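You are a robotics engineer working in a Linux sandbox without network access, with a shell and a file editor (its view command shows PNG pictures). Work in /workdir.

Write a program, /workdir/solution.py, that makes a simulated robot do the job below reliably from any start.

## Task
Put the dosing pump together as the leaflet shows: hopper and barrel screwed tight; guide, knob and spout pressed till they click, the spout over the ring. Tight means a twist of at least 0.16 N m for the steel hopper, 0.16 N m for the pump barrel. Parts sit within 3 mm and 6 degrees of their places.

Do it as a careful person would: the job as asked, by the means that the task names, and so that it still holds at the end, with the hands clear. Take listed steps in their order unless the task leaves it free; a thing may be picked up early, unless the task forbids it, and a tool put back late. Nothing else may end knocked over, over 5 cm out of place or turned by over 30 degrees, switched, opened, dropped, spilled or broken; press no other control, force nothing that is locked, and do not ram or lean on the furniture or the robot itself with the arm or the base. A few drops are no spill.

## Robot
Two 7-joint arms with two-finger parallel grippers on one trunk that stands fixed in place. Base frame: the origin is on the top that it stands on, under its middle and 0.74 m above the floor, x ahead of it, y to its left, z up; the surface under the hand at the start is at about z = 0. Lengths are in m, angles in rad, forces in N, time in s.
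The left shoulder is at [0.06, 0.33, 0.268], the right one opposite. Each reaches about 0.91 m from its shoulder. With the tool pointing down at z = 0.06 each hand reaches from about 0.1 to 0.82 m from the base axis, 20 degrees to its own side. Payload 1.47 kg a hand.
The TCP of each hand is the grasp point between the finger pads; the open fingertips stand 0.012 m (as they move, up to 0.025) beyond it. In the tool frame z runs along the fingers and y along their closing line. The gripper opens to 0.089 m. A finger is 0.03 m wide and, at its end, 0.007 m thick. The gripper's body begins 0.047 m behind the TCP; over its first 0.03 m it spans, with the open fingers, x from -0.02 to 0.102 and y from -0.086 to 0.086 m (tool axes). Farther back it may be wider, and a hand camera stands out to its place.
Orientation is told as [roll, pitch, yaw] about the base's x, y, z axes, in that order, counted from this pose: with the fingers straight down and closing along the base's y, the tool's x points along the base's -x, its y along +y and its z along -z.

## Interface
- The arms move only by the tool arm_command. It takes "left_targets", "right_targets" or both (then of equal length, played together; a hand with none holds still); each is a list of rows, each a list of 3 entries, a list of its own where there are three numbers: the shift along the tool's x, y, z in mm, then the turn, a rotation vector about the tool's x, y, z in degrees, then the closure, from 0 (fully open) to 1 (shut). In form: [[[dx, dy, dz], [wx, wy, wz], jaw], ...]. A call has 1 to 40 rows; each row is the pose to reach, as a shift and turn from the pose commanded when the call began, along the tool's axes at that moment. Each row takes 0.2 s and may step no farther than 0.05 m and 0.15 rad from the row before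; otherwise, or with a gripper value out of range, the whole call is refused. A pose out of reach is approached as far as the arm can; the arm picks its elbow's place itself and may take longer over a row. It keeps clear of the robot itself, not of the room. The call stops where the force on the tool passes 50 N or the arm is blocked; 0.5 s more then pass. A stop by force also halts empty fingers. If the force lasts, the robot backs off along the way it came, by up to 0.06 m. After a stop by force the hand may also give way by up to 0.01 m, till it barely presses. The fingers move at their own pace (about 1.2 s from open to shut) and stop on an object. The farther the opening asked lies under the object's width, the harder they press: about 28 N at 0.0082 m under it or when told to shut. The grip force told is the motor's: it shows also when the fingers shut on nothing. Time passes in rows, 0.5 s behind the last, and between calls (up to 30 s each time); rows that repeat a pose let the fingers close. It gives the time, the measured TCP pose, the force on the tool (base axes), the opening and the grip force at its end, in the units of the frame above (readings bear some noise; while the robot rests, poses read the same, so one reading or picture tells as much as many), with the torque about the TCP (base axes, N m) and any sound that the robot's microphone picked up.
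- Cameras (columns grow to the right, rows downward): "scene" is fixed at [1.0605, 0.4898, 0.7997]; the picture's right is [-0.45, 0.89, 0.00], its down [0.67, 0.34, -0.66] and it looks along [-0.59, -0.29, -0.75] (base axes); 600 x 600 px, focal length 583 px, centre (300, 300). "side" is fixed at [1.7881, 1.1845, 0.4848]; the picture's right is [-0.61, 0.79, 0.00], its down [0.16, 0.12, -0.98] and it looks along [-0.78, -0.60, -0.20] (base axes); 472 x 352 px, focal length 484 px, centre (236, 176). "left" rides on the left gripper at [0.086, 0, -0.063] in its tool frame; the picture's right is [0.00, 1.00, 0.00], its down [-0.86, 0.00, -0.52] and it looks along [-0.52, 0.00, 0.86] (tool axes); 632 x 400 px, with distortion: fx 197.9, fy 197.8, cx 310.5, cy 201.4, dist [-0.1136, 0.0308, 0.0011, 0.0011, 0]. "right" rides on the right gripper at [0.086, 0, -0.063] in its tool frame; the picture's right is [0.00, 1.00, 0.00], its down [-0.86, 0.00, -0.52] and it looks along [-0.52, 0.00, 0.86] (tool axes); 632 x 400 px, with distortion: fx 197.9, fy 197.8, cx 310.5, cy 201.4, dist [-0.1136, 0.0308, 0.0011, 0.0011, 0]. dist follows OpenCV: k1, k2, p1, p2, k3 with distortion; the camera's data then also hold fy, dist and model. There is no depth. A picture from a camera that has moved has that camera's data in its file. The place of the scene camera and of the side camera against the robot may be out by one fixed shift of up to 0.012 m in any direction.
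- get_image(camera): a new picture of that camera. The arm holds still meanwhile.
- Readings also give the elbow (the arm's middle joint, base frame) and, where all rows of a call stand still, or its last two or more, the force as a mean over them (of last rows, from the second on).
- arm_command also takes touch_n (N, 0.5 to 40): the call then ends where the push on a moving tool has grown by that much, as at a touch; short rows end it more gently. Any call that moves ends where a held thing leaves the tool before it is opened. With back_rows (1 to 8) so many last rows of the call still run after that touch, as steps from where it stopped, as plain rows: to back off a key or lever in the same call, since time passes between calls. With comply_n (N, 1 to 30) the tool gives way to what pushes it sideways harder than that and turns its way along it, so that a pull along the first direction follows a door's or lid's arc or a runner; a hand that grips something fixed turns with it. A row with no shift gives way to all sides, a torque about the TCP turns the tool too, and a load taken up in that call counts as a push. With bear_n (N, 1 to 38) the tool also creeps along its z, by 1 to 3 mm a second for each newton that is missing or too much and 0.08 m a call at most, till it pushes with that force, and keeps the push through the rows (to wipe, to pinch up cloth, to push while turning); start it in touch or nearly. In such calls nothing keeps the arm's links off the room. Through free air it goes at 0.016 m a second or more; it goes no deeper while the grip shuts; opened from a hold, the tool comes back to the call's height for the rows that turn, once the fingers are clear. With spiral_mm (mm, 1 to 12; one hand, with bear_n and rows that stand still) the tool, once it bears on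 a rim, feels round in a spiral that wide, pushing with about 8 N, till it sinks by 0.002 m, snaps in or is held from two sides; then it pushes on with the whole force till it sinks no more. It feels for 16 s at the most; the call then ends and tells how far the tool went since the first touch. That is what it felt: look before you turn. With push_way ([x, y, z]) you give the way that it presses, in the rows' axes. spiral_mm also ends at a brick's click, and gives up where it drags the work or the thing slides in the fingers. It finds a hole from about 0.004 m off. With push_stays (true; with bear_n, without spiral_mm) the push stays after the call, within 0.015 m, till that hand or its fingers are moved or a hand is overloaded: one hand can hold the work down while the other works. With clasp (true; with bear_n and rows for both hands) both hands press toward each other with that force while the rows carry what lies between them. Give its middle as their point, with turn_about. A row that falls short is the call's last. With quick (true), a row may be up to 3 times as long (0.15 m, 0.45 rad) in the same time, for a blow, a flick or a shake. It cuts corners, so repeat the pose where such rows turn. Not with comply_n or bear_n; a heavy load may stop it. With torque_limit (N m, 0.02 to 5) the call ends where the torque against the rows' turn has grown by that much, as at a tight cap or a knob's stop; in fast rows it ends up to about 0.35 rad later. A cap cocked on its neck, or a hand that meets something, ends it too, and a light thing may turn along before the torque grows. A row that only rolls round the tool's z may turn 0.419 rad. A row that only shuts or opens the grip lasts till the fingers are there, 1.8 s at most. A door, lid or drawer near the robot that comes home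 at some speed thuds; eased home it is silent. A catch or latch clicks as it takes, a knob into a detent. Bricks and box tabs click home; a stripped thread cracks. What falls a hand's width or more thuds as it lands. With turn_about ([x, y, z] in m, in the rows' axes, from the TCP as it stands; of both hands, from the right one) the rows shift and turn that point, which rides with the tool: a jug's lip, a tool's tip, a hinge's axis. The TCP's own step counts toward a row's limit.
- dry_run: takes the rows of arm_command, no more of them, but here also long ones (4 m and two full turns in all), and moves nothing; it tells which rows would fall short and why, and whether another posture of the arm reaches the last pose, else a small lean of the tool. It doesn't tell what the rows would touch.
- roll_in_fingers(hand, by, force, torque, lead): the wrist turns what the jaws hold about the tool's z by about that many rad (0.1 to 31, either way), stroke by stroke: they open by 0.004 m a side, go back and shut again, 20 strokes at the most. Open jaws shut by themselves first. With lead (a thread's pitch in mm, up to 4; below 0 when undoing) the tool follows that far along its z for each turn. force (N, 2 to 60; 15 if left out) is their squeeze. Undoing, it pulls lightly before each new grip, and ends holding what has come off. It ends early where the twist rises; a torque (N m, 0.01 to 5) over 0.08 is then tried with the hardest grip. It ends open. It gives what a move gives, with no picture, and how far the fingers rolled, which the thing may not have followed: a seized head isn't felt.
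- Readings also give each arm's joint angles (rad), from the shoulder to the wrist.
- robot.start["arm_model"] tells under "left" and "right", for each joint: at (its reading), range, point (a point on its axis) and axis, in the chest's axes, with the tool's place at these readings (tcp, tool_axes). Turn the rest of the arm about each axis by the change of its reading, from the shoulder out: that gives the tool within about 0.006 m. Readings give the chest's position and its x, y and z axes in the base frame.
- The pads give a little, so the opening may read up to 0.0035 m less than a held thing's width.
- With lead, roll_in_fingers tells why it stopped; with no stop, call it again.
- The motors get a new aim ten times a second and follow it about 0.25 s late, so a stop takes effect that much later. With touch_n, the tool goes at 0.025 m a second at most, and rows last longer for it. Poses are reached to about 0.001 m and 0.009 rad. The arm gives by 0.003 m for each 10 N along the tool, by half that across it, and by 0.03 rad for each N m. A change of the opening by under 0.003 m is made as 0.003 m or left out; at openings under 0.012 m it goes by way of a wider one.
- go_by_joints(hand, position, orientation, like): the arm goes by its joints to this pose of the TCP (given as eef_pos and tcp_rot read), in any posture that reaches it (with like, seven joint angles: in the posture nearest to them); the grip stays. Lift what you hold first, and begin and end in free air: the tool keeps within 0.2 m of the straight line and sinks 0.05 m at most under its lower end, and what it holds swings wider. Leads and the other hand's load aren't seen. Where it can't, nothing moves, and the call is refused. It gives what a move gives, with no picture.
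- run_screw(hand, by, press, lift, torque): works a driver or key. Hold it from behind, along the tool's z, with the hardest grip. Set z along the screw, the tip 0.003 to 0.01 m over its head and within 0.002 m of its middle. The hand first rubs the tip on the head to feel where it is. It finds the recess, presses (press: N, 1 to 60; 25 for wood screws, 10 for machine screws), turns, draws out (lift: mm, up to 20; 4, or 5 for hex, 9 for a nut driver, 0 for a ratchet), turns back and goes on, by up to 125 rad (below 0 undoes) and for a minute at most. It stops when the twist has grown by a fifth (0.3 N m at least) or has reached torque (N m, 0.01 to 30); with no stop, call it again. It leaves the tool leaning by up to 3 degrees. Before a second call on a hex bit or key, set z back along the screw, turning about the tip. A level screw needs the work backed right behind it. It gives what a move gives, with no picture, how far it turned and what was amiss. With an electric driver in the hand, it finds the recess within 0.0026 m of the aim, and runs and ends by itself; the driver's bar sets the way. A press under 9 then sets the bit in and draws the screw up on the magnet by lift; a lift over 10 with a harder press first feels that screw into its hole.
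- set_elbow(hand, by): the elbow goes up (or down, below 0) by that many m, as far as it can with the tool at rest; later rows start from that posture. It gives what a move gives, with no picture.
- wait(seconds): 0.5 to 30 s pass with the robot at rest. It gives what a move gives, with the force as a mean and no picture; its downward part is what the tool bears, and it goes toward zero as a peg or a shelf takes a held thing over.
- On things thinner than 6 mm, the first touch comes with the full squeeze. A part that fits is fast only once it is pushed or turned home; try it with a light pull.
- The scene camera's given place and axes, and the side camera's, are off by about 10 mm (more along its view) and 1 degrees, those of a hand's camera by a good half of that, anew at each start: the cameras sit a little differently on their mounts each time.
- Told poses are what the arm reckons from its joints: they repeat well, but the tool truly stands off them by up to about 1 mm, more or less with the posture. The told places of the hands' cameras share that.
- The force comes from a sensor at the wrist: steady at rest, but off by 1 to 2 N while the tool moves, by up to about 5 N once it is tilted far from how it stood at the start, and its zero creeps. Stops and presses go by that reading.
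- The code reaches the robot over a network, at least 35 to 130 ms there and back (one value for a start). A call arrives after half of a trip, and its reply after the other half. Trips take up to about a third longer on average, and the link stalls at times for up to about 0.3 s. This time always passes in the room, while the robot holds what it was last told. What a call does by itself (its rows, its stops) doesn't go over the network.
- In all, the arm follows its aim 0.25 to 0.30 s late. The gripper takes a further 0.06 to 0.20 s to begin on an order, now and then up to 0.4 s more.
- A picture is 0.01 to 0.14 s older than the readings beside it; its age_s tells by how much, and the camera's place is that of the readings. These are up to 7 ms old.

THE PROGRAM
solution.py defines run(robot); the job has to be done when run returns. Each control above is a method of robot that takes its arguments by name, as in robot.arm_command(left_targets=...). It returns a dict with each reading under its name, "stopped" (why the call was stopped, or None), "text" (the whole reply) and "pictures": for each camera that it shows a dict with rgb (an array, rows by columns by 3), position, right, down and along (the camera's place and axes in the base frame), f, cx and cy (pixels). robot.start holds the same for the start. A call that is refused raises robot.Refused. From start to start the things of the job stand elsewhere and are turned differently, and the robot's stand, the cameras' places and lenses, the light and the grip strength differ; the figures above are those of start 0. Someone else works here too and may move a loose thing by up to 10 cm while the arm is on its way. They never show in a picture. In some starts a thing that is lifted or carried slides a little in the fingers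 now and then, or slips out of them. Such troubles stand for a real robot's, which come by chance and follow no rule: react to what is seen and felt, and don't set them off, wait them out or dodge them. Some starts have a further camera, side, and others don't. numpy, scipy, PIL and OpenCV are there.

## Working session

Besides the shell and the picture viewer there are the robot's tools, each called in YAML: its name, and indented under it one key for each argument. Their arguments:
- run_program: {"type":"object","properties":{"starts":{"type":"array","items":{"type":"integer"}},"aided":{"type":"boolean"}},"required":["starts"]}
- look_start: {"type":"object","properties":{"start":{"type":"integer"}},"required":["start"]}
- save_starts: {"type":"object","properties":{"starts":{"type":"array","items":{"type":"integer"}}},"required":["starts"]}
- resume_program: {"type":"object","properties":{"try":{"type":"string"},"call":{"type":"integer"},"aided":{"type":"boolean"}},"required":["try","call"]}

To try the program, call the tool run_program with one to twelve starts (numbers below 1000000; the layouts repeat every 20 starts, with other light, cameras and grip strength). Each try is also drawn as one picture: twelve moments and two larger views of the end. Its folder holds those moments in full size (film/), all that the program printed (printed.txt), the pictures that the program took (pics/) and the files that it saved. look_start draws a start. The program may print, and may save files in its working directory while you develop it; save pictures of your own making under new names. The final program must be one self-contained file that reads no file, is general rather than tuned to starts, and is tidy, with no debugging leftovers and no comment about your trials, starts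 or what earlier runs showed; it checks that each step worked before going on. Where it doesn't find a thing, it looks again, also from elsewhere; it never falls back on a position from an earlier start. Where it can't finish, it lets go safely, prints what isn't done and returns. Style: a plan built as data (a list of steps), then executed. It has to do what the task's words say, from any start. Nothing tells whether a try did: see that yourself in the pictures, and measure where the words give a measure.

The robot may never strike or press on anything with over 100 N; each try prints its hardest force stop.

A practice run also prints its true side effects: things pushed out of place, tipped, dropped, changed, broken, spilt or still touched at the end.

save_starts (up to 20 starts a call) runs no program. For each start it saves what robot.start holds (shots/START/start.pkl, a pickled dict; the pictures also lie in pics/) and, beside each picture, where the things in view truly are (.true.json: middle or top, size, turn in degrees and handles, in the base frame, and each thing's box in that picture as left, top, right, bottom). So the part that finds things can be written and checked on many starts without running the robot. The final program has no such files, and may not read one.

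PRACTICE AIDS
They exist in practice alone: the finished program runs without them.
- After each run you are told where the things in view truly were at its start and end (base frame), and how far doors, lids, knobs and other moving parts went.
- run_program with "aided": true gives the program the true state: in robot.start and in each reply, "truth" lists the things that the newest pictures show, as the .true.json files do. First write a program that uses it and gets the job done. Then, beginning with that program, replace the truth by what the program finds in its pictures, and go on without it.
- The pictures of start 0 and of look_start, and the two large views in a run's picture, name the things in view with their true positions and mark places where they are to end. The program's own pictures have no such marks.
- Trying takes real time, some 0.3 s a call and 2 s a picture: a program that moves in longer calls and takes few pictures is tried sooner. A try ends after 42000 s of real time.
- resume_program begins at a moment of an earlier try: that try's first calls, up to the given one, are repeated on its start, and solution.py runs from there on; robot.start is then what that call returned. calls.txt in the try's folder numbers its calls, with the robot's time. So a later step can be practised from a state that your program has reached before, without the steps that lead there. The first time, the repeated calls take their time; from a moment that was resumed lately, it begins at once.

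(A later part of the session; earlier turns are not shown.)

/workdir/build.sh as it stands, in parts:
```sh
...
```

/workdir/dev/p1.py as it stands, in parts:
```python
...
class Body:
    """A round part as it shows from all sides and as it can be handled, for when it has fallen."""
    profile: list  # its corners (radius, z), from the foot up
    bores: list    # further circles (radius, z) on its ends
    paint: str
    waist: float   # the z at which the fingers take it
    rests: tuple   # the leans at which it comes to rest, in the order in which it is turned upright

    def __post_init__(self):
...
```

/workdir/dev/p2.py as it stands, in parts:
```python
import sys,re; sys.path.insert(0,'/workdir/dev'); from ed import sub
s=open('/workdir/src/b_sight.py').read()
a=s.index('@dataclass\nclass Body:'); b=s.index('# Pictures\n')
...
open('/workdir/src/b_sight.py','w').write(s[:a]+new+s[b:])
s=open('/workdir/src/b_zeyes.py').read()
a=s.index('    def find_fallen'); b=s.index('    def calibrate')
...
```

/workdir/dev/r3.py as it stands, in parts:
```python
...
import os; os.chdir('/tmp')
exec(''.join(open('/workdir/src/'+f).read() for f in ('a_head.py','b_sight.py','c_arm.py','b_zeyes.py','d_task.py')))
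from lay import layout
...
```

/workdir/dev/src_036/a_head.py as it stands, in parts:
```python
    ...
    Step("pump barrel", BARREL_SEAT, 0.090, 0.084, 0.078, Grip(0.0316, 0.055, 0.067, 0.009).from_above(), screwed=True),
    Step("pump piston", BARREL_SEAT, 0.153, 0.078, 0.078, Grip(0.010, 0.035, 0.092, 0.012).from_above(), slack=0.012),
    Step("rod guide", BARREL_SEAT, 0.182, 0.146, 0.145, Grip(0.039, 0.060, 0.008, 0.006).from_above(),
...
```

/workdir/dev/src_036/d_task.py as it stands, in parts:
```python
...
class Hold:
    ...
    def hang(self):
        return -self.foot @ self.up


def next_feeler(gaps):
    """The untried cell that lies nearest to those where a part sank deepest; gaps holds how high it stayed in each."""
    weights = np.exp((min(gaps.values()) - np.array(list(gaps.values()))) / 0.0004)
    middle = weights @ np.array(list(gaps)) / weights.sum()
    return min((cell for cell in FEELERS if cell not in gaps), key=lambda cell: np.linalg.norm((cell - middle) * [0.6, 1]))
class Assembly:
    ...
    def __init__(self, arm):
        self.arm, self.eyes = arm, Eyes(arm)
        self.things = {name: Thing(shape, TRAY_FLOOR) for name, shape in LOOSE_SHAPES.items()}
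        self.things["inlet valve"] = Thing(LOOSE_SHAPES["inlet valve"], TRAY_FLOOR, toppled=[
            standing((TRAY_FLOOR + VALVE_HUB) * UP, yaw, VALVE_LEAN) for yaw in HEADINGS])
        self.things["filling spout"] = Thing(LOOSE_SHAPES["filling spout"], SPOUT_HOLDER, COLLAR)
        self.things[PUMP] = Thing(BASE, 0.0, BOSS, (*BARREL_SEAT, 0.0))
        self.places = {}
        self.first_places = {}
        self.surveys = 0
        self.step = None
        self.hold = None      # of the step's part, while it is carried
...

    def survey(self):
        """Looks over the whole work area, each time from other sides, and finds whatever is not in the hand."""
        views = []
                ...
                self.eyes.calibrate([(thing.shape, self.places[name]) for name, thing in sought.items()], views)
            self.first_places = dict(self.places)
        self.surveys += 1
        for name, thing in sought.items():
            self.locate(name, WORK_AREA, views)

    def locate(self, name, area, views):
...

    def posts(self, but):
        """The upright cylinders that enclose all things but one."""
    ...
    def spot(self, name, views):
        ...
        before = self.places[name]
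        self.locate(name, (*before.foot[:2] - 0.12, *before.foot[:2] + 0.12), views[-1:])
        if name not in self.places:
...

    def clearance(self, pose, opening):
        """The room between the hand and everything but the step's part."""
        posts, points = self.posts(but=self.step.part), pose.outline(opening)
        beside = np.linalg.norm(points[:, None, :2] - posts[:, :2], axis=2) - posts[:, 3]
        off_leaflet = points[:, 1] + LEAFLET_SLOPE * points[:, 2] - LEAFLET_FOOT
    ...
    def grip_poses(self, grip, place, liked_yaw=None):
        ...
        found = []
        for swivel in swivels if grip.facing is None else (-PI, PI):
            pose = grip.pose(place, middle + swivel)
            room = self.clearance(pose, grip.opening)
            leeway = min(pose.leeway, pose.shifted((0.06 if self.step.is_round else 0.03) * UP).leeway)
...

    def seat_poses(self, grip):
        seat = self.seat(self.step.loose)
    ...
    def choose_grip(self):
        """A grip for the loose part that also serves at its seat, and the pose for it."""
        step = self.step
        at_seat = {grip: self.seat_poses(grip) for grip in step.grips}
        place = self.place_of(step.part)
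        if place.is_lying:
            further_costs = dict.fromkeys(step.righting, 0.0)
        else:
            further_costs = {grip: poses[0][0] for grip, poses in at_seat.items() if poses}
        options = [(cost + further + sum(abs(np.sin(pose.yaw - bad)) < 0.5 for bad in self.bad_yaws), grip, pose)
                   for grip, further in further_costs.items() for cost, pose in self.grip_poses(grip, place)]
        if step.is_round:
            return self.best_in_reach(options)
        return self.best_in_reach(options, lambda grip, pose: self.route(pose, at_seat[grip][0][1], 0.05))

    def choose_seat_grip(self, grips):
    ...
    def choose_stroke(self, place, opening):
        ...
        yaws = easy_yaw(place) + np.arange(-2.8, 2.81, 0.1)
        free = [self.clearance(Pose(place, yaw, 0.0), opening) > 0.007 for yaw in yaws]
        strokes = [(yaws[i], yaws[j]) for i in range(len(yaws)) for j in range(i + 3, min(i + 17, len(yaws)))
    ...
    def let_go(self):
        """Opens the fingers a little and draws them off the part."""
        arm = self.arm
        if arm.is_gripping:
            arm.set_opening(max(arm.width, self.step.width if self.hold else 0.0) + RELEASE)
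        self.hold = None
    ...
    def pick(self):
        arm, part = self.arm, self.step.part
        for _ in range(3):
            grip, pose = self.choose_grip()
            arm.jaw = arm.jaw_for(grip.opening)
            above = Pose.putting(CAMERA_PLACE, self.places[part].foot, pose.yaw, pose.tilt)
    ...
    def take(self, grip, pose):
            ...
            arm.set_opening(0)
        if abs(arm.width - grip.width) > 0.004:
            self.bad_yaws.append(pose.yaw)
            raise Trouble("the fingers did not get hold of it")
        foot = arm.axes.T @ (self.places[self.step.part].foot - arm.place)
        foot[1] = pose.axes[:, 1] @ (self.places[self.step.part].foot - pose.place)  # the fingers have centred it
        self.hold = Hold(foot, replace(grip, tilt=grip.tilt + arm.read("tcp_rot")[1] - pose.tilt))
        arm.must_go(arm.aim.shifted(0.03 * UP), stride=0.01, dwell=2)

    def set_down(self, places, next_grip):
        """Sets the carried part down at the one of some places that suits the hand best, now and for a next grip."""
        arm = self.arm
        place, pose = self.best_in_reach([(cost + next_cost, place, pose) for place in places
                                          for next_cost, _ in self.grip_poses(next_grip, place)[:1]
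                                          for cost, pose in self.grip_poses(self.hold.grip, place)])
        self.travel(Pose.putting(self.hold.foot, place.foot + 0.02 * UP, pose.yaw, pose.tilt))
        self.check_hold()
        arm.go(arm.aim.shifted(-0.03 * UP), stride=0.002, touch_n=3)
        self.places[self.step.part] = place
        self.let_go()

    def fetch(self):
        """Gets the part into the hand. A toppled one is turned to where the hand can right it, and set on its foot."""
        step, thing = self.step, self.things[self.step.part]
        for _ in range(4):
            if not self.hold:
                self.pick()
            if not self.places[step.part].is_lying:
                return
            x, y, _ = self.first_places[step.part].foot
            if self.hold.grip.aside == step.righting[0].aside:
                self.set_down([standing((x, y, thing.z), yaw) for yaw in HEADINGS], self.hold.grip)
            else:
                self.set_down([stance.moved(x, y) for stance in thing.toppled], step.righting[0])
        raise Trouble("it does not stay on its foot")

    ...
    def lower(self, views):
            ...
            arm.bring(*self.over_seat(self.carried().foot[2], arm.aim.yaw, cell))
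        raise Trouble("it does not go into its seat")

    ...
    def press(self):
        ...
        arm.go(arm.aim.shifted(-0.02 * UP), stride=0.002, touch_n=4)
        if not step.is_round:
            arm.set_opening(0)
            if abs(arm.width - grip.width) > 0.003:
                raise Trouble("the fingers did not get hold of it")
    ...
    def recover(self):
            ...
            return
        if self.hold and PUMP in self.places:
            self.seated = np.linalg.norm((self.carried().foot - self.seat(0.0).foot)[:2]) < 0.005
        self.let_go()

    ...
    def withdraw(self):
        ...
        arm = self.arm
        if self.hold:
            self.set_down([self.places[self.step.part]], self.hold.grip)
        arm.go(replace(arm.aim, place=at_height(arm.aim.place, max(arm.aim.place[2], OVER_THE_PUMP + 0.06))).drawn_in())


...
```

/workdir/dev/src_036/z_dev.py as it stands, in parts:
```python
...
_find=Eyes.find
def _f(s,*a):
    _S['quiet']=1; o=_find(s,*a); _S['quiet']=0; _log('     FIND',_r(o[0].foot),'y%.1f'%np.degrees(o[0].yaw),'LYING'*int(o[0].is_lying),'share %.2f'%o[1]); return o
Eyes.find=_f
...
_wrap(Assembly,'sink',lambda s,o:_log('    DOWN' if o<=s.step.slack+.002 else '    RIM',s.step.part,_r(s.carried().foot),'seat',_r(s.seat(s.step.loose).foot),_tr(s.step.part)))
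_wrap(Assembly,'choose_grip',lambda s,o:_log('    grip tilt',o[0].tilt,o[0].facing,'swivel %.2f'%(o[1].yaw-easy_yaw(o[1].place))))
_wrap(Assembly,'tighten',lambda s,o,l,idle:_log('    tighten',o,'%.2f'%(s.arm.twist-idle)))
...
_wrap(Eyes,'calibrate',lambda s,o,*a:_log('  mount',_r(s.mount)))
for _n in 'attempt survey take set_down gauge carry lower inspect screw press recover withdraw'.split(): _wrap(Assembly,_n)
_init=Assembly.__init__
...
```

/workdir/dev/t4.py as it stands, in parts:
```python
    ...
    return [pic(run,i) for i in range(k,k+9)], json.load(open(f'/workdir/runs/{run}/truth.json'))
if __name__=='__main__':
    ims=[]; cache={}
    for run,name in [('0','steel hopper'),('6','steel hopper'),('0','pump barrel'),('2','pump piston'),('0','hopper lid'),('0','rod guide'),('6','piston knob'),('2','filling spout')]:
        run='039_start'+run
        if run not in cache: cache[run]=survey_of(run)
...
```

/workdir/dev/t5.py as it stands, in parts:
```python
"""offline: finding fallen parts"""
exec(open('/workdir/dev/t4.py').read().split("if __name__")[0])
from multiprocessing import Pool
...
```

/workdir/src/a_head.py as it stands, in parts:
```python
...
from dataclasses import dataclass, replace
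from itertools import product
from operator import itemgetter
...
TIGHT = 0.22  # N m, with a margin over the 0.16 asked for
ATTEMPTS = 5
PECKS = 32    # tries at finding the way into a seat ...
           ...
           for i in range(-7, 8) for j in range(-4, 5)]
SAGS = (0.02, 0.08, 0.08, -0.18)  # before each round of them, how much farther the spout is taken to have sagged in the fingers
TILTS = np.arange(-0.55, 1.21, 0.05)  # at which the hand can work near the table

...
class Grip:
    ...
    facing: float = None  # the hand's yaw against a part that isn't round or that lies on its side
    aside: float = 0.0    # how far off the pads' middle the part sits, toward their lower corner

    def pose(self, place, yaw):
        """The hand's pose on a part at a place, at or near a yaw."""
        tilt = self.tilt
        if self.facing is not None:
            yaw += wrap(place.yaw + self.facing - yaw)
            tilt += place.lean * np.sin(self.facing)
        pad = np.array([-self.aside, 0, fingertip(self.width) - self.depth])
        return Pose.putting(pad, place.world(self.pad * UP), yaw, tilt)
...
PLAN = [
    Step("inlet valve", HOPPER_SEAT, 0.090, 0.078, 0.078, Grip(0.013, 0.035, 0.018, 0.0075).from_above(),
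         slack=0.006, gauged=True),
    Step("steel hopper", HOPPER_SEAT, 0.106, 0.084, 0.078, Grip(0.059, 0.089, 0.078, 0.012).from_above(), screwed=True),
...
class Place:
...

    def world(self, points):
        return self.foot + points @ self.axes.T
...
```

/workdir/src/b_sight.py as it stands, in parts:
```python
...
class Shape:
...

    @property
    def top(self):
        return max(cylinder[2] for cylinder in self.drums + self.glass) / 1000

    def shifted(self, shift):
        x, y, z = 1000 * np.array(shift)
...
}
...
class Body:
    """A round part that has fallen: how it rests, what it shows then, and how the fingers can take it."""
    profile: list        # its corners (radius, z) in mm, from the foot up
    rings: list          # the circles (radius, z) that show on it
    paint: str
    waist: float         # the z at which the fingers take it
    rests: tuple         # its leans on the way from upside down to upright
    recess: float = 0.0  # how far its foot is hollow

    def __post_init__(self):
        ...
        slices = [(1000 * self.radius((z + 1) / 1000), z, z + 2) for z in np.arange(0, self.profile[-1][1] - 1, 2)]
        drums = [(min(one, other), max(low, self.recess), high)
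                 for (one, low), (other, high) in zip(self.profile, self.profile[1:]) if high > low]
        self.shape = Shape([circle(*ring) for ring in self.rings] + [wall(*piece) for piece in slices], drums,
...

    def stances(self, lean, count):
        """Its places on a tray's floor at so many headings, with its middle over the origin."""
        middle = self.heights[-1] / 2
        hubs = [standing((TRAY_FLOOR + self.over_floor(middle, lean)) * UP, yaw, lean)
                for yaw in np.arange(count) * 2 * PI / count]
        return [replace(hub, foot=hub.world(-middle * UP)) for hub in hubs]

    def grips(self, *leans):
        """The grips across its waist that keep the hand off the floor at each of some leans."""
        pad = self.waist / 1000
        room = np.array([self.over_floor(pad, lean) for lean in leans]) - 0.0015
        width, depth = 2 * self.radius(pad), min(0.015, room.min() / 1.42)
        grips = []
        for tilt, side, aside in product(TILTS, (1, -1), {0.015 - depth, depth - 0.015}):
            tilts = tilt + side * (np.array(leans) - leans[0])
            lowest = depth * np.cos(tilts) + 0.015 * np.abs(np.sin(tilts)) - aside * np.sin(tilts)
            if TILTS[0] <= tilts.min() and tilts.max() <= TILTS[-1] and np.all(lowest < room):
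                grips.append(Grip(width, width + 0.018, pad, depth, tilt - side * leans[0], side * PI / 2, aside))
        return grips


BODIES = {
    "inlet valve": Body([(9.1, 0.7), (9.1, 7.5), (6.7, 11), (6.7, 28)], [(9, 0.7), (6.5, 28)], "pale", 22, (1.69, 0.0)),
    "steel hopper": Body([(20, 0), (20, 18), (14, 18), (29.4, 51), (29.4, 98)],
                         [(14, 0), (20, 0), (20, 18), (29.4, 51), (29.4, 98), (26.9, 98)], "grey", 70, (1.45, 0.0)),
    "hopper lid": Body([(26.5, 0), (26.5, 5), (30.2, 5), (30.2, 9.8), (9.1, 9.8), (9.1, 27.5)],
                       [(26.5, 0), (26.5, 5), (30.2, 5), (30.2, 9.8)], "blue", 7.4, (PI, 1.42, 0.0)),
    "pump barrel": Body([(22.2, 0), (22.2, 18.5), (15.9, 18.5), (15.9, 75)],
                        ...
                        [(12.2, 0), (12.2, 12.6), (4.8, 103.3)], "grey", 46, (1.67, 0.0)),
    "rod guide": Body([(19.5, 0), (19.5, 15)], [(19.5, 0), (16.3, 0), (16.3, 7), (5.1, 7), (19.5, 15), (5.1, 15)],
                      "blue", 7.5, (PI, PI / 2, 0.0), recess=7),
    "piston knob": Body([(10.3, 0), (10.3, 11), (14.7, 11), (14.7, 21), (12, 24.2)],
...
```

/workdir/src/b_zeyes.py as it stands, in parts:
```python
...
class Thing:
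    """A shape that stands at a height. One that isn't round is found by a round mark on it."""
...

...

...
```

```bash
cd /workdir && cat > dev/t7.py <<'E'
exec(open('/workdir/dev/t4.py').read().split("if __name__")[0])
name='rod guide'; D=[]
for r in ('0','2','6','8'):
    run='039_start'+r; V,T=survey_of(run); c=np.array(T[name]['centre']); D.append((eyes(run),[v for v in V if np.linalg.norm(v.place-c)<SIGHT],c))
for rings,rec in [([(19.5,0),(16.3,0),(19.5,15),(5.1,7)],7),([(19.5,0),(16.3,0),(19.5,15),(4.5,11)],11),([(19.5,0),(16.3,0),(19.5,15),(5.1,15)],14.5),([(19.5,0),(19.5,15),(5.1,15)],14.5),([(19.5,0),(16.3,0),(4.3,12)],12),([(19.5,0),(19.5,15),(4.3,12)],12),([(19.5,0),(19.5,15),(15.8,0),(4.3,12)],12)]:
    b=replace(BODIES[name],rings=rings,recess=rec)
    print(rings,rec,['%.2f'%e.fit(b.shape,[standing(c+.0075*UP,0,PI)],V,(.003,.003,.05,.003))[1] for e,V,c in D])
E
python3 dev/t7.py
```

```text
[(19.5, 0), (16.3, 0), (19.5, 15), (5.1, 7)] 7 ['0.51', '0.50', '0.52', '0.47']
[(19.5, 0), (16.3, 0), (19.5, 15), (4.5, 11)] 11 ['0.53', '0.53', '0.51', '0.45']
[(19.5, 0), (16.3, 0), (19.5, 15), (5.1, 15)] 14.5 ['0.53', '0.54', '0.47', '0.42']
[(19.5, 0), (19.5, 15), (5.1, 15)] 14.5 ['0.54', '0.57', '0.61', '0.55']
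[(19.5, 0), (16.3, 0), (4.3, 12)] 12 ['0.51', '0.50', '0.43', '0.39']
[(19.5, 0), (19.5, 15), (4.3, 12)] 12 ['0.54', '0.59', '0.70', '0.62']
[(19.5, 0), (19.5, 15), (15.8, 0), (4.3, 12)] 12 ['0.51', '0.50', '0.50', '0.45']
```

```bash
cd /workdir && cat /tmp/wide.txt; cat > dev/p3.py <<'E'
import sys,re; sys.path.insert(0,'/workdir/dev'); from ed import sub
sub('a_head.py',
('.from_above(),\n         slack=0.012, heft=1.7),','.from_above(), slack=0.012),'),
('ATTEMPTS = 5','ATTEMPTS = 6'),
('''SAGS = (0.02, 0.08, 0.08, -0.18)  # before each round of them, how much farther the spout is taken to have sagged in the fingers
''','''SAGS = (0.10, 0.09, -0.19)  # after a round of them in vain: how much more the spout is taken to sag in the fingers
'''),
('''    aside: float = 0.0    # how far off the pads' middle the part sits, toward their lower corner
''','''    aside: float = 0.0    # how far off the pads' middle the part sits, toward their lower corner
    rest: float = 0.0     # the lean at which the hand sets the part down
'''),
('''    def world(self, points):''','''    @property
    def is_lying(self):
        return np.sin(self.lean) > 0.5

    def world(self, points):'''),
('from itertools import product','from itertools import cycle, product'))
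s=open('/workdir/src/b_sight.py').read()
a=s.index('    def stances(self, lean, count)'); b=s.index('BODIES = {')
s=s[:a]+'''    def stances(self, lean, count):
        """Its places on a tray's floor at so many headings, with its middle over the origin."""
        middle = self.heights[-1] / 2
        hubs = [standing((TRAY_FLOOR + self.over_floor(middle, lean)) * UP, yaw, lean)
                for yaw in np.arange(count) * 2 * PI / count]
        return [replace(hub, foot=hub.world(-middle * UP)) for hub in hubs]

    def grips(self, lean, rest, tilts):
        """The grips that take it at a lean and set it down at a rest, with the hand off the floor both times."""
        waist, length = self.waist / 1000, self.heights[-1]
        ways = [(2 * self.radius(waist), waist, side * PI / 2) for side in (1, -1)]
        if max(abs(lean - PI / 2), abs(rest - PI / 2)) < 0.2 and length < 0.077:
            ways += [(length, length / 2, facing) for facing in (0.0, PI)]
        grips = []
        for width, pad, facing in ways:
            room = np.array([self.over_floor(pad, lean), self.over_floor(pad, rest)]) - 0.0015
            depth = min(0.015, room.min() / 1.42)
            for tilt, aside in product(tilts, {0.015 - depth, depth - 0.015}):
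                both = tilt + np.array([0, rest - lean]) * np.sin(facing)
                lowest = depth * np.cos(both) + 0.015 * np.abs(np.sin(both)) - aside * np.sin(both)
                if TILTS[0] <= both[1] <= TILTS[-1] and np.all(lowest < room):
                    opening = min(width + 0.016, FULL_OPENING)
                    grips.append(Grip(width, opening, pad, depth, tilt - lean * np.sin(facing), facing, aside, rest))
        return grips


'''+s[b:]
open('/workdir/src/b_sight.py','w').write(s)
sub('b_sight.py',
('''    profile: list        # its corners (radius, z) in mm, from the foot up
    rings: list          # the circles (radius, z) that show on it
    paint: str
    waist: float         # the z at which the fingers take it
    rests: tuple         # its leans on the way from upside down to upright
    recess: float = 0.0  # how far its foot is hollow
''','''    profile: list  # its corners (radius, z), from the foot up
    rings: list    # the circles (radius, z) that show on it
    paint: str
    waist: float   # the z at which the fingers take it
    rests: tuple   # its leans on the way from upside down to upright
'''),
('''        drums = [(min(one, other), max(low, self.recess), high)
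                 for (one, low), (other, high) in zip(self.profile, self.profile[1:]) if high > low]''',
'''        drums = [(min(one, other), low, high) for (one, low), (other, high) in zip(self.profile, self.profile[1:]) if high > low]'''),
('''[(19.5, 0), (16.3, 0), (16.3, 7), (5.1, 7), (19.5, 15), (5.1, 15)],
                      "blue", 7.5, (PI, PI / 2, 0.0), recess=7),''','''[(19.5, 0), (16.3, 0), (19.5, 15)], "blue", 7.5, (PI, PI / 2, 0.0)),'''))
s=open('/workdir/src/b_zeyes.py').read()
a=s.index('    def find(self'); b=s.index('    def calibrate')
s=s[:a]+'''    def settle(self, shape, place, views):
        """Like follow, for a round part that has come to rest on anything low: its height and lean are open too."""
        views = [view for view in views if np.linalg.norm(view.place - place.foot) < SIGHT]
        starts, spread = [place, place.moved(z=-TRAY_FLOOR)], [0.003, 0.003, 0.05, 0.003]
        if place.is_lying:
            starts.append(place.moved(*shape.top * place.axes[:2, 2], yaw=PI))
            spread.append(0.06)
        return self.fit(shape, [self.fit(shape, starts, views, spread)[0]], views, spread)

    def find(self, thing, area, views, taken=(), refine=None):
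        """The place of a thing within an area, and the share of it that is seen."""
        shape, stances = thing.mark or thing.shape, [stance.moved(z=thing.marked_at[2]) for stance in thing.stances]
        fits = []
        for place in search(shape, stances, area, taken, views, self.mount):
            if thing.mark:
                place = self.turned_about_mark(thing, self.fit(shape, [place], views)[0].foot, views)
            fits.append((refine or self.follow)(thing.shape, place, views))
        return max(fits, key=itemgetter(1))

'''+s[b:]
open('/workdir/src/b_zeyes.py','w').write(s)
sub('b_zeyes.py',
('''    """A shape that stands at a height. One that isn't round is found by a round mark on it."""
    shape: Shape
    z: float
''','''    """A shape and the ways in which it may stand. One that isn't round is found by a round mark on it."""
    shape: Shape
    stances: list
'''))
sub('d_task.py',
('''        return -self.foot @ self.up
''','''        return -self.foot @ self.up

    def sagged(self, angle):
        """With the part pivoted about the pads, away from the side that the hand leans to."""
        pivoted = replace(self, grip=replace(self.grip, tilt=self.grip.tilt + angle * np.sign(self.grip.tilt)))
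        return replace(pivoted, gripped=self.gripped + self.grip.pad * (self.up - pivoted.up))
'''),
('''        self.things = {name: Thing(shape, TRAY_FLOOR) for name, shape in LOOSE_SHAPES.items()}
        self.things["inlet valve"] = Thing(LOOSE_SHAPES["inlet valve"], TRAY_FLOOR, toppled=[
            standing((TRAY_FLOOR + VALVE_HUB) * UP, yaw, VALVE_LEAN) for yaw in HEADINGS])
        self.things["filling spout"] = Thing(LOOSE_SHAPES["filling spout"], SPOUT_HOLDER, COLLAR)
        self.things[PUMP] = Thing(BASE, 0.0, BOSS, (*BARREL_SEAT, 0.0))
        self.places = {}
        self.first_places = {}
        self.surveys = 0
''','''        self.things = {name: Thing(shape, [standing(TRAY_FLOOR * UP)]) for name, shape in LOOSE_SHAPES.items()}
        self.things["filling spout"] = Thing(LOOSE_SHAPES["filling spout"], [standing(SPOUT_HOLDER * UP)], COLLAR)
        self.things[PUMP] = Thing(BASE, [standing(np.zeros(3))], BOSS, (*BARREL_SEAT, 0.0))
        self.places = {}
        self.flat_spots = []  # on the floor of the hopper's tray
        self.surveys = 0
        self.sags = cycle(SAGS)
'''),
('''            self.first_places = dict(self.places)
        self.surveys += 1
        for name, thing in sought.items():
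            self.locate(name, WORK_AREA, views)
''','''            self.flat_spots = np.linspace(self.places["inlet valve"].foot, self.places["steel hopper"].foot, 11)[1:8:2, :2]
        lost = self.step.part if self.surveys and self.step.part in sought.keys() & BODIES.keys() else None
        for name in sought:
            if name != lost:
                self.locate(name, WORK_AREA, views)
        if lost:
            self.locate_fallen(lost, views)
        self.surveys += 1
'''),
('''    def posts(self, but):''','''    def locate_fallen(self, name, views):
        """Looks everywhere for a part that may have fallen, in each of the ways in which it comes to rest."""
        body, posts = BODIES[name], self.posts(but=name)
        guises = [(Thing(shapes[name], body.stances(0.0, 1)), 1.0) for shapes in (LOOSE_SHAPES, SHAPES)]
        for lean in body.rests[:-1]:  # chance favours a shape with many headings, and the hollow of a foot shows faintly
            count, odds = (1, 1.12) if lean == PI else (int(24 + 500 * body.shape.top), 0.9)
            guises.append((Thing(body.shape, body.stances(lean, count)), odds))
        best = GLIMPSED
        self.places.pop(name, None)
        for thing, odds in guises:
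            place, share = self.eyes.find(thing, WORK_AREA, views, posts[posts[:, 2] > 0.015], self.eyes.settle)
            if share * odds > best:
                best, self.things[name], self.places[name] = share * odds, thing, place

    def posts(self, but):'''),
('''    def clearance(self, pose, opening):
        """The room between the hand and everything but the step's part."""
        posts, points = self.posts(but=self.step.part), pose.outline(opening)
''','''    def clearance(self, points):
        """The room between some points and everything but the step's part."""
        posts = self.posts(but=self.step.part)
'''),
('self.clearance(pose, grip.opening)','self.clearance(pose.outline(grip.opening))'),
('self.clearance(Pose(place, yaw, 0.0), opening)','self.clearance(Pose(place, yaw, 0.0).outline(opening))'),
('''    def seat_poses(self, grip):''','''    def least_cost(self, grips, places):
        """The cost of the best of some grips on the part at the best of some places."""
        return min((cost for grip, place in product(grips, places) for cost, _ in self.grip_poses(grip, place)), default=np.inf)

    def free_places(self, lean):
        """Where the part can be set down at a lean."""
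        body = BODIES[self.step.part]
        places = [stance.moved(*spot) for spot, stance in product(self.flat_spots, body.stances(lean, 24))]
        return [place for place in places if self.clearance(np.vstack(body.shape.solids(place))) > 0.006]

    def turning_grips(self, lean):
        """The grips that turn a fallen part on to its next rest, each with the cost of setting it down there."""
        body = BODIES[self.step.part]
        rest = next(rest for rest in body.rests if rest < lean - 0.6)
        places = self.free_places(rest)
        costs = {grip: self.least_cost([grip], places) for grip in body.grips(lean, rest, TILTS)}
        return {grip: cost for grip, cost in costs.items() if cost < np.inf}

    def seat_poses(self, grip):'''),
('''        """A grip for the loose part that also serves at its seat, and the pose for it."""
        step = self.step
        at_seat = {grip: self.seat_poses(grip) for grip in step.grips}
        place = self.place_of(step.part)
        if place.is_lying:
            further_costs = dict.fromkeys(step.righting, 0.0)
        else:
            further_costs = {grip: poses[0][0] for grip, poses in at_seat.items() if poses}
        options = [(cost + further + sum(abs(np.sin(pose.yaw - bad)) < 0.5 for bad in self.bad_yaws), grip, pose)
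                   for grip, further in further_costs.items() for cost, pose in self.grip_poses(grip, place)]
        if step.is_round:
            return self.best_in_reach(options)
        return self.best_in_reach(options, lambda grip, pose: self.route(pose, at_seat[grip][0][1], 0.05))
''','''        """A grip for the loose part that also serves where the part goes next, and the pose for it."""
        step = self.step
        at_seat = {grip: self.seat_poses(grip) for grip in step.grips}
        place = self.place_of(step.part)
        if place.lean < 0.6:
            further_costs = {grip: poses[0][0] for grip, poses in at_seat.items() if poses}
        else:
            body = BODIES[step.part]
            rest = min(body.rests, key=lambda rest: abs(rest - place.lean))
            further_costs = dict.fromkeys(body.grips(place.lean, rest, (-0.4, 0.0, 0.4, 0.8)), 4.0)
            further_costs |= self.turning_grips(place.lean)
        options = [(cost + further + 3 * sum(abs(np.sin(pose.yaw - bad)) < 0.5 for bad in self.bad_yaws), grip, pose)
                   for grip, further in further_costs.items() for cost, pose in self.grip_poses(grip, place)]
        if step.is_round:
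            return self.best_in_reach(options)
        return self.best_in_reach(options, lambda grip, pose: self.route(pose, at_seat[grip][0][1], 0.05))
'''),
('for swivel in swivels if grip.facing is None else (-PI, PI):','for swivel in swivels if grip.may_swivel(place) else (-PI, PI):'),
('''        arm = self.arm
        arm.bring(np.zeros(3), pose.place + 0.03 * UP, pose.yaw, pose.tilt)
''','''        arm, part = self.arm, self.step.part
        arm.bring(np.zeros(3), pose.place + 0.03 * UP, pose.yaw, pose.tilt)
        unloaded = arm.force[2]
'''),
('''        if abs(arm.width - grip.width) > 0.004:
            self.bad_yaws.append(pose.yaw)
            raise Trouble("the fingers did not get hold of it")
        foot = arm.axes.T @ (self.places[self.step.part].foot - arm.place)
        foot[1] = pose.axes[:, 1] @ (self.places[self.step.part].foot - pose.place)  # the fingers have centred it
''','''        if not -0.004 < arm.width - grip.width < 0.006:
            self.bad_yaws.append(pose.yaw)
            del self.places[part]
            raise Trouble("the fingers did not get hold of it")
        foot = arm.axes.T @ (self.places[part].foot - arm.place)
        foot[1] = pose.axes[:, 1] @ (self.places[part].foot - pose.place)  # the fingers have centred it
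'''),
('''        arm.must_go(arm.aim.shifted(0.03 * UP), stride=0.01, dwell=2)
''','''        arm.must_go(arm.aim.shifted(0.03 * UP), stride=0.002, dwell=3)
        if unloaded - arm.force[2] > self.step.heft:
            arm.go(arm.aim.shifted(-0.03 * UP), stride=0.002, touch_n=5)
            self.let_go()
            raise Trouble("it is stuck in its holder")
'''),
('''    def set_down(self, places, next_grip):
        """Sets the carried part down at the one of some places that suits the hand best, now and for a next grip."""
        arm = self.arm
        place, pose = self.best_in_reach([(cost + next_cost, place, pose) for place in places
                                          for next_cost, _ in self.grip_poses(next_grip, place)[:1]
                                          for cost, pose in self.grip_poses(self.hold.grip, place)])
''','''    def set_down(self, places, next_grips=()):
        """Sets the carried part down at the one of some places that suits the hand best, now and for a next grip."""
        arm = self.arm
        place, pose = self.best_in_reach([(cost + min(5, self.least_cost(next_grips, [place])), place, pose) for place in places
                                          for cost, pose in self.grip_poses(self.hold.grip, place)])
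'''),
('''        self.places[self.step.part] = place
        self.let_go()
''','''        self.let_go()
        self.places.pop(self.step.part, None)
'''),
('''        """Gets the part into the hand. A toppled one is turned to where the hand can right it, and set on its foot."""
        step, thing = self.step, self.things[self.step.part]
        for _ in range(4):
            if not self.hold:
                self.pick()
            if not self.places[step.part].is_lying:
                return
            x, y, _ = self.first_places[step.part].foot
            if self.hold.grip.aside == step.righting[0].aside:
                self.set_down([standing((x, y, thing.z), yaw) for yaw in HEADINGS], self.hold.grip)
            else:
                self.set_down([stance.moved(x, y) for stance in thing.toppled], step.righting[0])
''','''        """Gets the part into the hand. A fallen one is laid where the hand can turn it, and set on its foot."""
        for _ in range(5):
            if not self.hold:
                self.pick()
            if self.places[self.step.part].lean < 0.6:
                return
            rest = self.hold.grip.rest
            self.set_down(self.free_places(rest), self.turning_grips(rest) if rest else self.step.grips)
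'''),
('''        raise Trouble("it does not go into its seat")''','''        if not step.is_round:
            self.hold = self.hold.sagged(next(self.sags))
        raise Trouble("it does not go into its seat")'''),
('''        if self.hold and PUMP in self.places:
            self.seated = np.linalg.norm((self.carried().foot - self.seat(0.0).foot)[:2]) < 0.005
''','''        if self.hold:
            self.places.pop(step.part, None)
            self.seated = PUMP in self.places and np.linalg.norm((self.carried().foot - self.seat(0.0).foot)[:2]) < 0.005
'''),
('self.set_down([self.places[self.step.part]], self.hold.grip)','self.set_down([self.places[self.step.part]])'))
sub('a_head.py',
('''    def pose(self, place, yaw):
        """The hand's pose on a part at a place, at or near a yaw."""
        tilt = self.tilt
        if self.facing is not None:
            yaw += wrap(place.yaw + self.facing - yaw)
            tilt += place.lean * np.sin(self.facing)
''','''    def may_swivel(self, place):
        return self.facing is None or place.lean > 3

    def pose(self, place, yaw):
        """The hand's pose on a part at a place, at or near a yaw."""
        if not self.may_swivel(place):
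            yaw += wrap(place.yaw + self.facing - yaw)
        tilt = self.tilt + place.lean * np.sin(self.facing or 0.0)
'''))
s=open('/workdir/src/z_dev.py').read()
s=s.replace("def _f(s,*a):","def _f(s,*a,**k):").replace("o=_find(s,*a);","o=_find(s,*a,**k);").replace("'LYING'*int(o[0].is_lying)","'lean %.0f'%np.degrees(o[0].lean)")
s=s.replace("_log('    grip tilt',o[0].tilt,o[0].facing,","_log('    grip tilt %.2f'%o[0].tilt,o[0].facing and round(o[0].facing,2),'world %.2f w%.0f rest %.2f'%(o[1].tilt,1000*o[0].width,o[0].rest),")
s=s.replace("for _n in 'attempt","_wrap(Assembly,'locate_fallen',lambda s,o,n,v:_log('    FALLEN',n in s.places and (_r(s.places[n].world(BODIES[n].shape.top/2*UP)),round(np.degrees(s.places[n].lean))),_tr(n)))\nfor _n in 'attempt")
open('/workdir/src/z_dev.py','w').write(s)
E
python3 dev/p3.py && ./build.sh; cat dev/r3.py | head -40
```

```text
import sys; sys.path.insert(0,'/workdir/dev'); sys.dont_write_bytecode=True
import os; os.chdir('/tmp')
exec(''.join(open('/workdir/src/'+f).read() for f in ('a_head.py','b_sight.py','c_arm.py','b_zeyes.py','d_task.py')))
from lay import layout
class A:
    aim=Pose(np.array([.4,.3,.3]),3.,0.)
    def can_go(s,*a): return True
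for n in range(20):
    if n==9: continue
    T=layout(n); j=Assembly(A()); out=[]
    for name,th in j.things.items():
        t=T['dosing pump base' if name==PUMP else name]; c=np.array(t['centre'][:2]); y=np.radians(t['yaw'])
        if 'spout' in name: c=c-.023*level(y-PI/2)[:2]
        j.places[name]=standing([*c,th.z],y)
    for st in PLAN:
        j.step=st
        try:
            g,p=j.choose_grip(); sp=j.seat_poses(g)[0][1]
            out.append('%s t%.2f L%.0f/%.0f r%.0f'%(st.part.split()[1][:4],g.tilt,1000*p.leeway,1000*sp.leeway,1000*min(j.clearance(p,g.opening),j.clearance(sp,g.width+RELEASE))))
        except Trouble as e: out.append(st.part+' FAIL')
        j.add_to_pump(st)
    print(n,' | '.join(out))
```

```bash
cd /workdir && sed "s#/workdir/src/#/workdir/dev/src_036/#" dev/r3.py > /tmp/r3old.py && python3 /tmp/r3old.py > /tmp/old.txt; sed -i 's/th\.z/th.stances[0].foot[2]/; s/j.clearance(p,g.opening)/j.clearance(p.outline(g.opening))/; s/j.clearance(sp,g.width+RELEASE)/j.clearance(sp.outline(g.width+RELEASE))/' dev/r3.py && python3 dev/r3.py > /tmp/new.txt; diff /tmp/old.txt /tmp/new.txt && echo same
cat > dev/r4.py <<'E'
"""offline: chains that right a fallen part, over layouts and random places"""
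import sys; sys.path.insert(0,'/workdir/dev'); sys.dont_write_bytecode=True
import os,collections,time; os.chdir('/tmp')
exec(''.join(open('/workdir/src/'+f).read() for f in ('a_head.py','b_sight.py','c_arm.py','b_zeyes.py','d_task.py')))
from lay import layout
class A:
    aim=Pose(np.array([.4,.3,.3]),3.,0.)
    def can_go(s,*a): return True
def job(n,k):
    T=layout(n); j=Assembly(A())
    for name,th in j.things.items():
        t=T['dosing pump base' if name==PUMP else name]; c=np.array(t['centre'][:2]); y=np.radians(t['yaw'])
        if 'spout' in name: c=c-.023*level(y-PI/2)[:2]
        j.places[name]=standing([*c,th.stances[0].foot[2]],y)
    j.flat_spots=np.linspace(j.places["inlet valve"].foot, j.places["steel hopper"].foot, 11)[1:8:2, :2]
    for st in PLAN[:k]: j.add_to_pump(st)
    j.step=PLAN[k]; return j
def chain(j,p):
    part=j.step.part; out=[]
    for _ in range(5):
        j.places[part]=p
        if p.lean<.6: j.choose_grip(); return out
        g,pose=j.choose_grip(); nxt=j.turning_grips(g.rest) if g.rest else j.step.grips
        p,q=j.best_in_reach([(c+min(5,j.least_cost(nxt,[p])),p,q) for p in j.free_places(g.rest) for c,q in j.grip_poses(g,p)])
        out.append('%.2f>%.2f'%(pose.tilt,q.tilt))
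        if 'lid' in part and p.lean<3: return out
    return ['LOOP']
if __name__=='__main__':
  rng=np.random.default_rng(0)
  for k in map(int,sys.argv[1]):
    b=BODIES[PLAN[k].part]
    for lean in b.rests[:-1]:
        if k==2 and lean<3: continue
        R=[]; t=time.time()
        for n in (0,1,2,3,4,7,12,17):
            j=job(n,k); a=j.places[j.step.part].foot; s=j.seat(0).foot
            while 1:
                c=a+(s-a)*rng.uniform(0,1)+rng.normal(0,.04,3); p=b.stances(lean,50)[rng.integers(50)].moved(*c[:2])
                if j.clearance(np.vstack(b.shape.solids(p)))>.004: break
            try: R.append(','.join(chain(j,p)))
            except Trouble: R.append('NONE')
        print(PLAN[k].part,'%.2f'%lean,len(b.grips(lean,next(r for r in b.rests if r<lean-.6),TILTS)),R,'%.0fs'%(time.time()-t),flush=True)
E
timeout 550 python3 dev/r4.py 0123456; cat /tmp/wide.txt
```

```text
same
inlet valve 1.69 2 ['1.20>-0.49', '0.00>0.00,1.20>-0.49', '1.15>-0.54', '0.00>0.00,1.20>-0.49', '0.00>0.00,1.20>-0.49', '0.00>0.00,1.20>-0.49', '0.00>0.00,1.20>-0.49', '1.15>-0.54'] 19s
steel hopper 1.45 14 ['NONE', '0.40>0.40,0.90>-0.55', '0.40>0.40,1.20>-0.25', '0.00>0.00,0.95>-0.50', '0.00>0.00,1.20>-0.25', '0.00>0.00,1.20>-0.25', '0.40>0.40,1.05>-0.40', '-0.35>1.10'] 44s
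hopper lid 3.14 2 ['1.20>-0.52', '1.20>-0.52', '1.20>-0.52', '1.20>-0.52', '1.20>-0.52', '1.20>-0.52', '1.20>-0.52', '-0.55>1.17'] 17s
pump barrel 1.68 4 ['0.00>0.00,1.20>-0.48', '0.00>0.00,1.20>-0.48', '0.00>0.00,1.15>-0.53', '0.40>0.40,1.20>-0.48', '0.40>0.40,1.20>-0.48', '0.00>0.00,1.20>-0.48', '0.00>0.00,1.20>-0.48', '0.40>0.40,1.20>-0.48'] 35s
pump piston 1.67 4 ['NONE', '0.00>0.00,1.20>-0.47', '0.00>0.00,1.20>-0.47', '0.00>0.00,1.20>-0.47', '-0.55>1.12', 'NONE', '0.00>0.00,1.20>-0.47', 'NONE'] 20s
rod guide 3.14 4 ['1.20>-0.37,-0.50>1.07', '1.10>-0.47,-0.55>1.02', '1.15>-0.42,-0.55>1.02', '1.05>-0.52,-0.55>1.02', '1.05>-0.52,-0.55>1.02', '1.20>-0.37,-0.55>1.02', '1.20>-0.37,-0.55>1.02', '1.20>-0.37,-0.55>1.02'] 21s
rod guide 1.57 4 ['-0.45>1.12', '-0.40>1.17', '-0.40>1.17', '-0.55>1.02', '-0.40>1.17', '-0.55>1.02', '0.00>0.00,-0.55>1.02', '0.00>0.00,-0.55>1.02'] 15s
piston knob 3.14 0 ['LOOP', 'LOOP', 'LOOP', 'LOOP', 'LOOP', 'LOOP', 'LOOP', 'LOOP'] 53s
piston knob 1.42 1 ['1.20>-0.22', '0.00>0.00,1.20>-0.22', '0.00>0.00,1.20>-0.22', '0.00>0.00,1.20>-0.22', '0.00>0.00,1.20>-0.22', '0.00>0.00,1.20>-0.22', '0.00>0.00,1.20>-0.22', '0.00>0.00,1.20>-0.22'] 27s
```

```bash
cd /workdir && cat > dev/p4.py <<'E'
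import sys,re; sys.path.insert(0,'/workdir/dev'); from ed import sub
sub('b_sight.py',
('''            room = np.array([self.over_floor(pad, lean), self.over_floor(pad, rest)]) - 0.0015
''','''            room = np.array([self.over_floor(pad, lean), self.over_floor(pad, rest) + 0.005 * (rest > 0)]) - 0.0015
'''))
sub('d_task.py',
('''    def survey(self):
        """Looks over the whole work area, each time from other sides, and finds whatever is not in the hand."""''',
'''    def survey(self, area=WORK_AREA):
        """Looks over the work area, each time from other sides, and finds whatever is not in the hand."""'''),
('self.locate_fallen(lost, views)','self.locate_fallen(lost, area, views)'),
('''    def locate_fallen(self, name, views):
        """Looks everywhere for a part''','''    def locate_fallen(self, name, area, views):
        """Looks for a part'''),
('self.eyes.find(thing, WORK_AREA, views, posts[','self.eyes.find(thing, area, views, posts['),
('(*before.foot[:2] - 0.12, *before.foot[:2] + 0.12)','before.surroundings'),
('''        self.let_go()
        self.places.pop(self.step.part, None)
''','''        self.let_go()
        self.places.pop(self.step.part, None)
        return place
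'''),
('''            self.set_down(self.free_places(rest), self.turning_grips(rest) if rest else self.step.grips)
''','''            place = self.set_down(self.free_places(rest), self.turning_grips(rest) if rest else self.step.grips)
            self.survey(place.surroundings)
'''))
sub('a_head.py',('''    def world(self, points):''','''    @property
    def surroundings(self):
        return *self.foot[:2] - 0.12, *self.foot[:2] + 0.12

    def world(self, points):'''))
sub('z_dev.py',("lambda s,o,n,v:_log('    FALLEN'","lambda s,o,n,a,v:_log('    FALLEN'"))
E
python3 dev/p4.py && ./build.sh && timeout 300 python3 dev/r4.py 6; cat /tmp/wide.txt; ps aux | grep t5.py | head -3
```

```text
piston knob 3.14 1 ['1.20>-0.52,0.00>0.00,1.20>-0.22', '1.20>-0.52,1.20>-0.22', '1.20>-0.52,1.20>-0.22', '1.20>-0.52,0.00>0.00,1.20>-0.22', '1.20>-0.52,0.00>0.00,1.20>-0.22', '1.20>-0.52,0.00>0.00,1.20>-0.22', '1.20>-0.52,0.00>0.00,1.20>-0.22', '1.20>-0.52,1.20>-0.22'] 27s
piston knob 1.42 1 ['0.00>0.00,1.20>-0.22', '0.00>0.00,1.20>-0.22', '0.00>0.00,1.20>-0.22', '1.20>-0.22', '1.20>-0.22', '0.40>0.40,0.00>0.00,1.20>-0.22', '0.00>0.00,1.20>-0.22', 'NONE'] 20s
```

```bash
cd /workdir && cat > dev/drop2.py <<'E'

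_dropped=set(); _carry=Assembly.carry; _rng=np.random.default_rng(int(_t.time()))
def _c(job):
    step,arm=job.step,job.arm
    if step.is_round and step.part not in _dropped and step.part.split()[1] in DROP:
        _dropped.add(step.part)
        yaw=job.choose_seat_grip([job.hold.grip])[1].yaw
        goal=Pose(job.seat(OVER_THE_PUMP+job.hang()).foot+0.06*level(yaw),yaw,job.hold.grip.tilt).drawn_in()
        poses=arm.way(job.route(arm.aim,goal),0.04,0.13)[:22]
        ok=[k for k in range(2,len(poses)) if job.clearance(at_height(poses[k].place,.02)[None])>.07 and poses[k].place[1]<.36] or [1]
        k=_rng.choice(ok); poses=poses[:k+3]; rows=arm.rows(poses)
        for r in rows[k-1:]: r[2]=arm.jaw_for(step.width+0.016)
        arm.command(rows); arm.resume(); arm.set_opening(0)
        _log('DROP',step.part,'at',_r(poses[k].place))
        job.check_hold()
    return _carry(job)
Assembly.carry=_c
E
./build.sh; cat dev/drop2.py >> solution.py; echo "DROP='valve hopper lid barrel piston guide knob'" >> solution.py; sleep 420; cat /tmp/wide.txt
```

```text
(no output)
```

run_program:
  starts: [2,7]
  aided: true

```text
start 2: the program ran to its end; ended at 1176 s after 542 calls; force stops 0; side effects: none; picture: runs/044_start2/film.png
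truly, at the start (base frame, m): dosing pump base middle [0.506, 0.285, 0.045], turned 144.0 degrees; inlet valve middle [0.712, 0.292, 0.018], turned -178.0 degrees; pump piston middle [0.325, 0.17, 0.056], turned 180.0 degrees; hopper lid middle [0.793, 0.28, 0.018], turned -178.0 degrees; steel hopper middle [0.792, 0.175, 0.053], turned -178.0 degrees; pump barrel middle [0.245, 0.17, 0.042], turned 180.0 degrees; rod guide middle [0.327, 0.235, 0.012], turned 180.0 degrees; piston knob middle [0.327, 0.302, 0.016], turned 180.0 degrees; filling spout middle [0.25, 0.298, 0.052], turned 180.0 degrees; dosing pump leaflet middle [0.414, -0.06, 0.133], turned 174.0 degrees; washed pump tray middle [0.285, 0.23, 0.02], turned 180.0 degrees
truly, at the end (base frame, m): dosing pump base middle [0.506, 0.285, 0.045], turned 144.0 degrees; inlet valve middle [0.545, 0.232, 0.092], turned -105.0 degrees; pump piston middle [0.283, 0.192, 0.014], turned -115.0 degrees; hopper lid middle [0.545, 0.232, 0.183], turned -178.0 degrees; steel hopper middle [0.544, 0.233, 0.127], turned 125.0 degrees; pump barrel middle [0.488, 0.273, 0.116], turned 16.0 degrees; rod guide middle [0.327, 0.235, 0.012], turned 180.0 degrees; piston knob middle [0.327, 0.302, 0.016], turned 180.0 degrees; filling spout middle [0.25, 0.299, 0.052], turned -180.0 degrees
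inlet valve: it slipped out of the fingers
steel hopper: it slipped out of the fingers
hopper lid: it slipped out of the fingers
pump barrel: it slipped out of the fingers
pump piston: it slipped out of the fingers
pump piston: the hand has no room or no reach for it
pump piston: the hand has no room or no reach for it
pump piston: the hand has no room or no reach for it
pump piston: the hand has no room or no reach for it
pump piston: the hand has no room or no reach for it
Not done: pump piston, rod guide, piston knob, filling spout (the hand has no room or no reach for it)

start 7: the program ran to its end; ended at 760 s after 363 calls; force stops 0; side effects: none; picture: runs/044_start7/film.png
truly, at the start (base frame, m): dosing pump base middle [0.561, 0.207, 0.045], turned 116.0 degrees; inlet valve middle [0.744, 0.318, 0.018], turned 174.0 degrees; pump piston middle [0.332, 0.168, 0.056], turned 179.0 degrees; hopper lid middle [0.823, 0.295, 0.018], turned 174.0 degrees; steel hopper middle [0.807, 0.191, 0.053], turned 174.0 degrees; pump barrel middle [0.252, 0.169, 0.042], turned 179.0 degrees; rod guide middle [0.335, 0.233, 0.012], turned 179.0 degrees; piston knob middle [0.335, 0.3, 0.016], turned 179.0 degrees; filling spout middle [0.258, 0.297, 0.052], turned 179.0 degrees; dosing pump leaflet middle [0.4, -0.063, 0.133], turned 173.0 degrees; washed pump tray middle [0.293, 0.228, 0.02], turned 179.0 degrees
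truly, at the end (base frame, m): dosing pump base middle [0.56, 0.207, 0.045], turned 116.0 degrees; inlet valve middle [0.569, 0.142, 0.092], turned 124.0 degrees; pump piston middle [0.332, 0.168, 0.056], turned 179.0 degrees; hopper lid middle [0.764, 0.321, 0.019], turned -132.0 degrees; steel hopper middle [0.57, 0.142, 0.127], turned 176.0 degrees; pump barrel middle [0.252, 0.169, 0.042], turned 179.0 degrees; rod guide middle [0.335, 0.233, 0.012], turned 179.0 degrees; piston knob middle [0.335, 0.3, 0.016], turned 179.0 degrees; filling spout middle [0.258, 0.297, 0.052], turned 179.0 degrees; washed hopper tray middle [0.783, 0.249, 0.006], turned 174.0 degrees; dosing pump leaflet middle [0.4, -0.063, 0.133], turned 173.0 degrees; washed pump tray middle [0.293, 0.228, 0.02], turned 179.0 degrees
inlet valve: it slipped out of the fingers
steel hopper: it slipped out of the fingers
hopper lid: it slipped out of the fingers
hopper lid: the hopper lid is not where it was
hopper lid: the hopper lid is not where it was
hopper lid: the arm stopped short (out of reach)
hopper lid: the arm stopped short (out of reach)
hopper lid: the arm stopped short (out of reach)
Not done: hopper lid, pump barrel, pump piston, rod guide, piston knob, filling spout (the arm stopped short (out of reach))
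```

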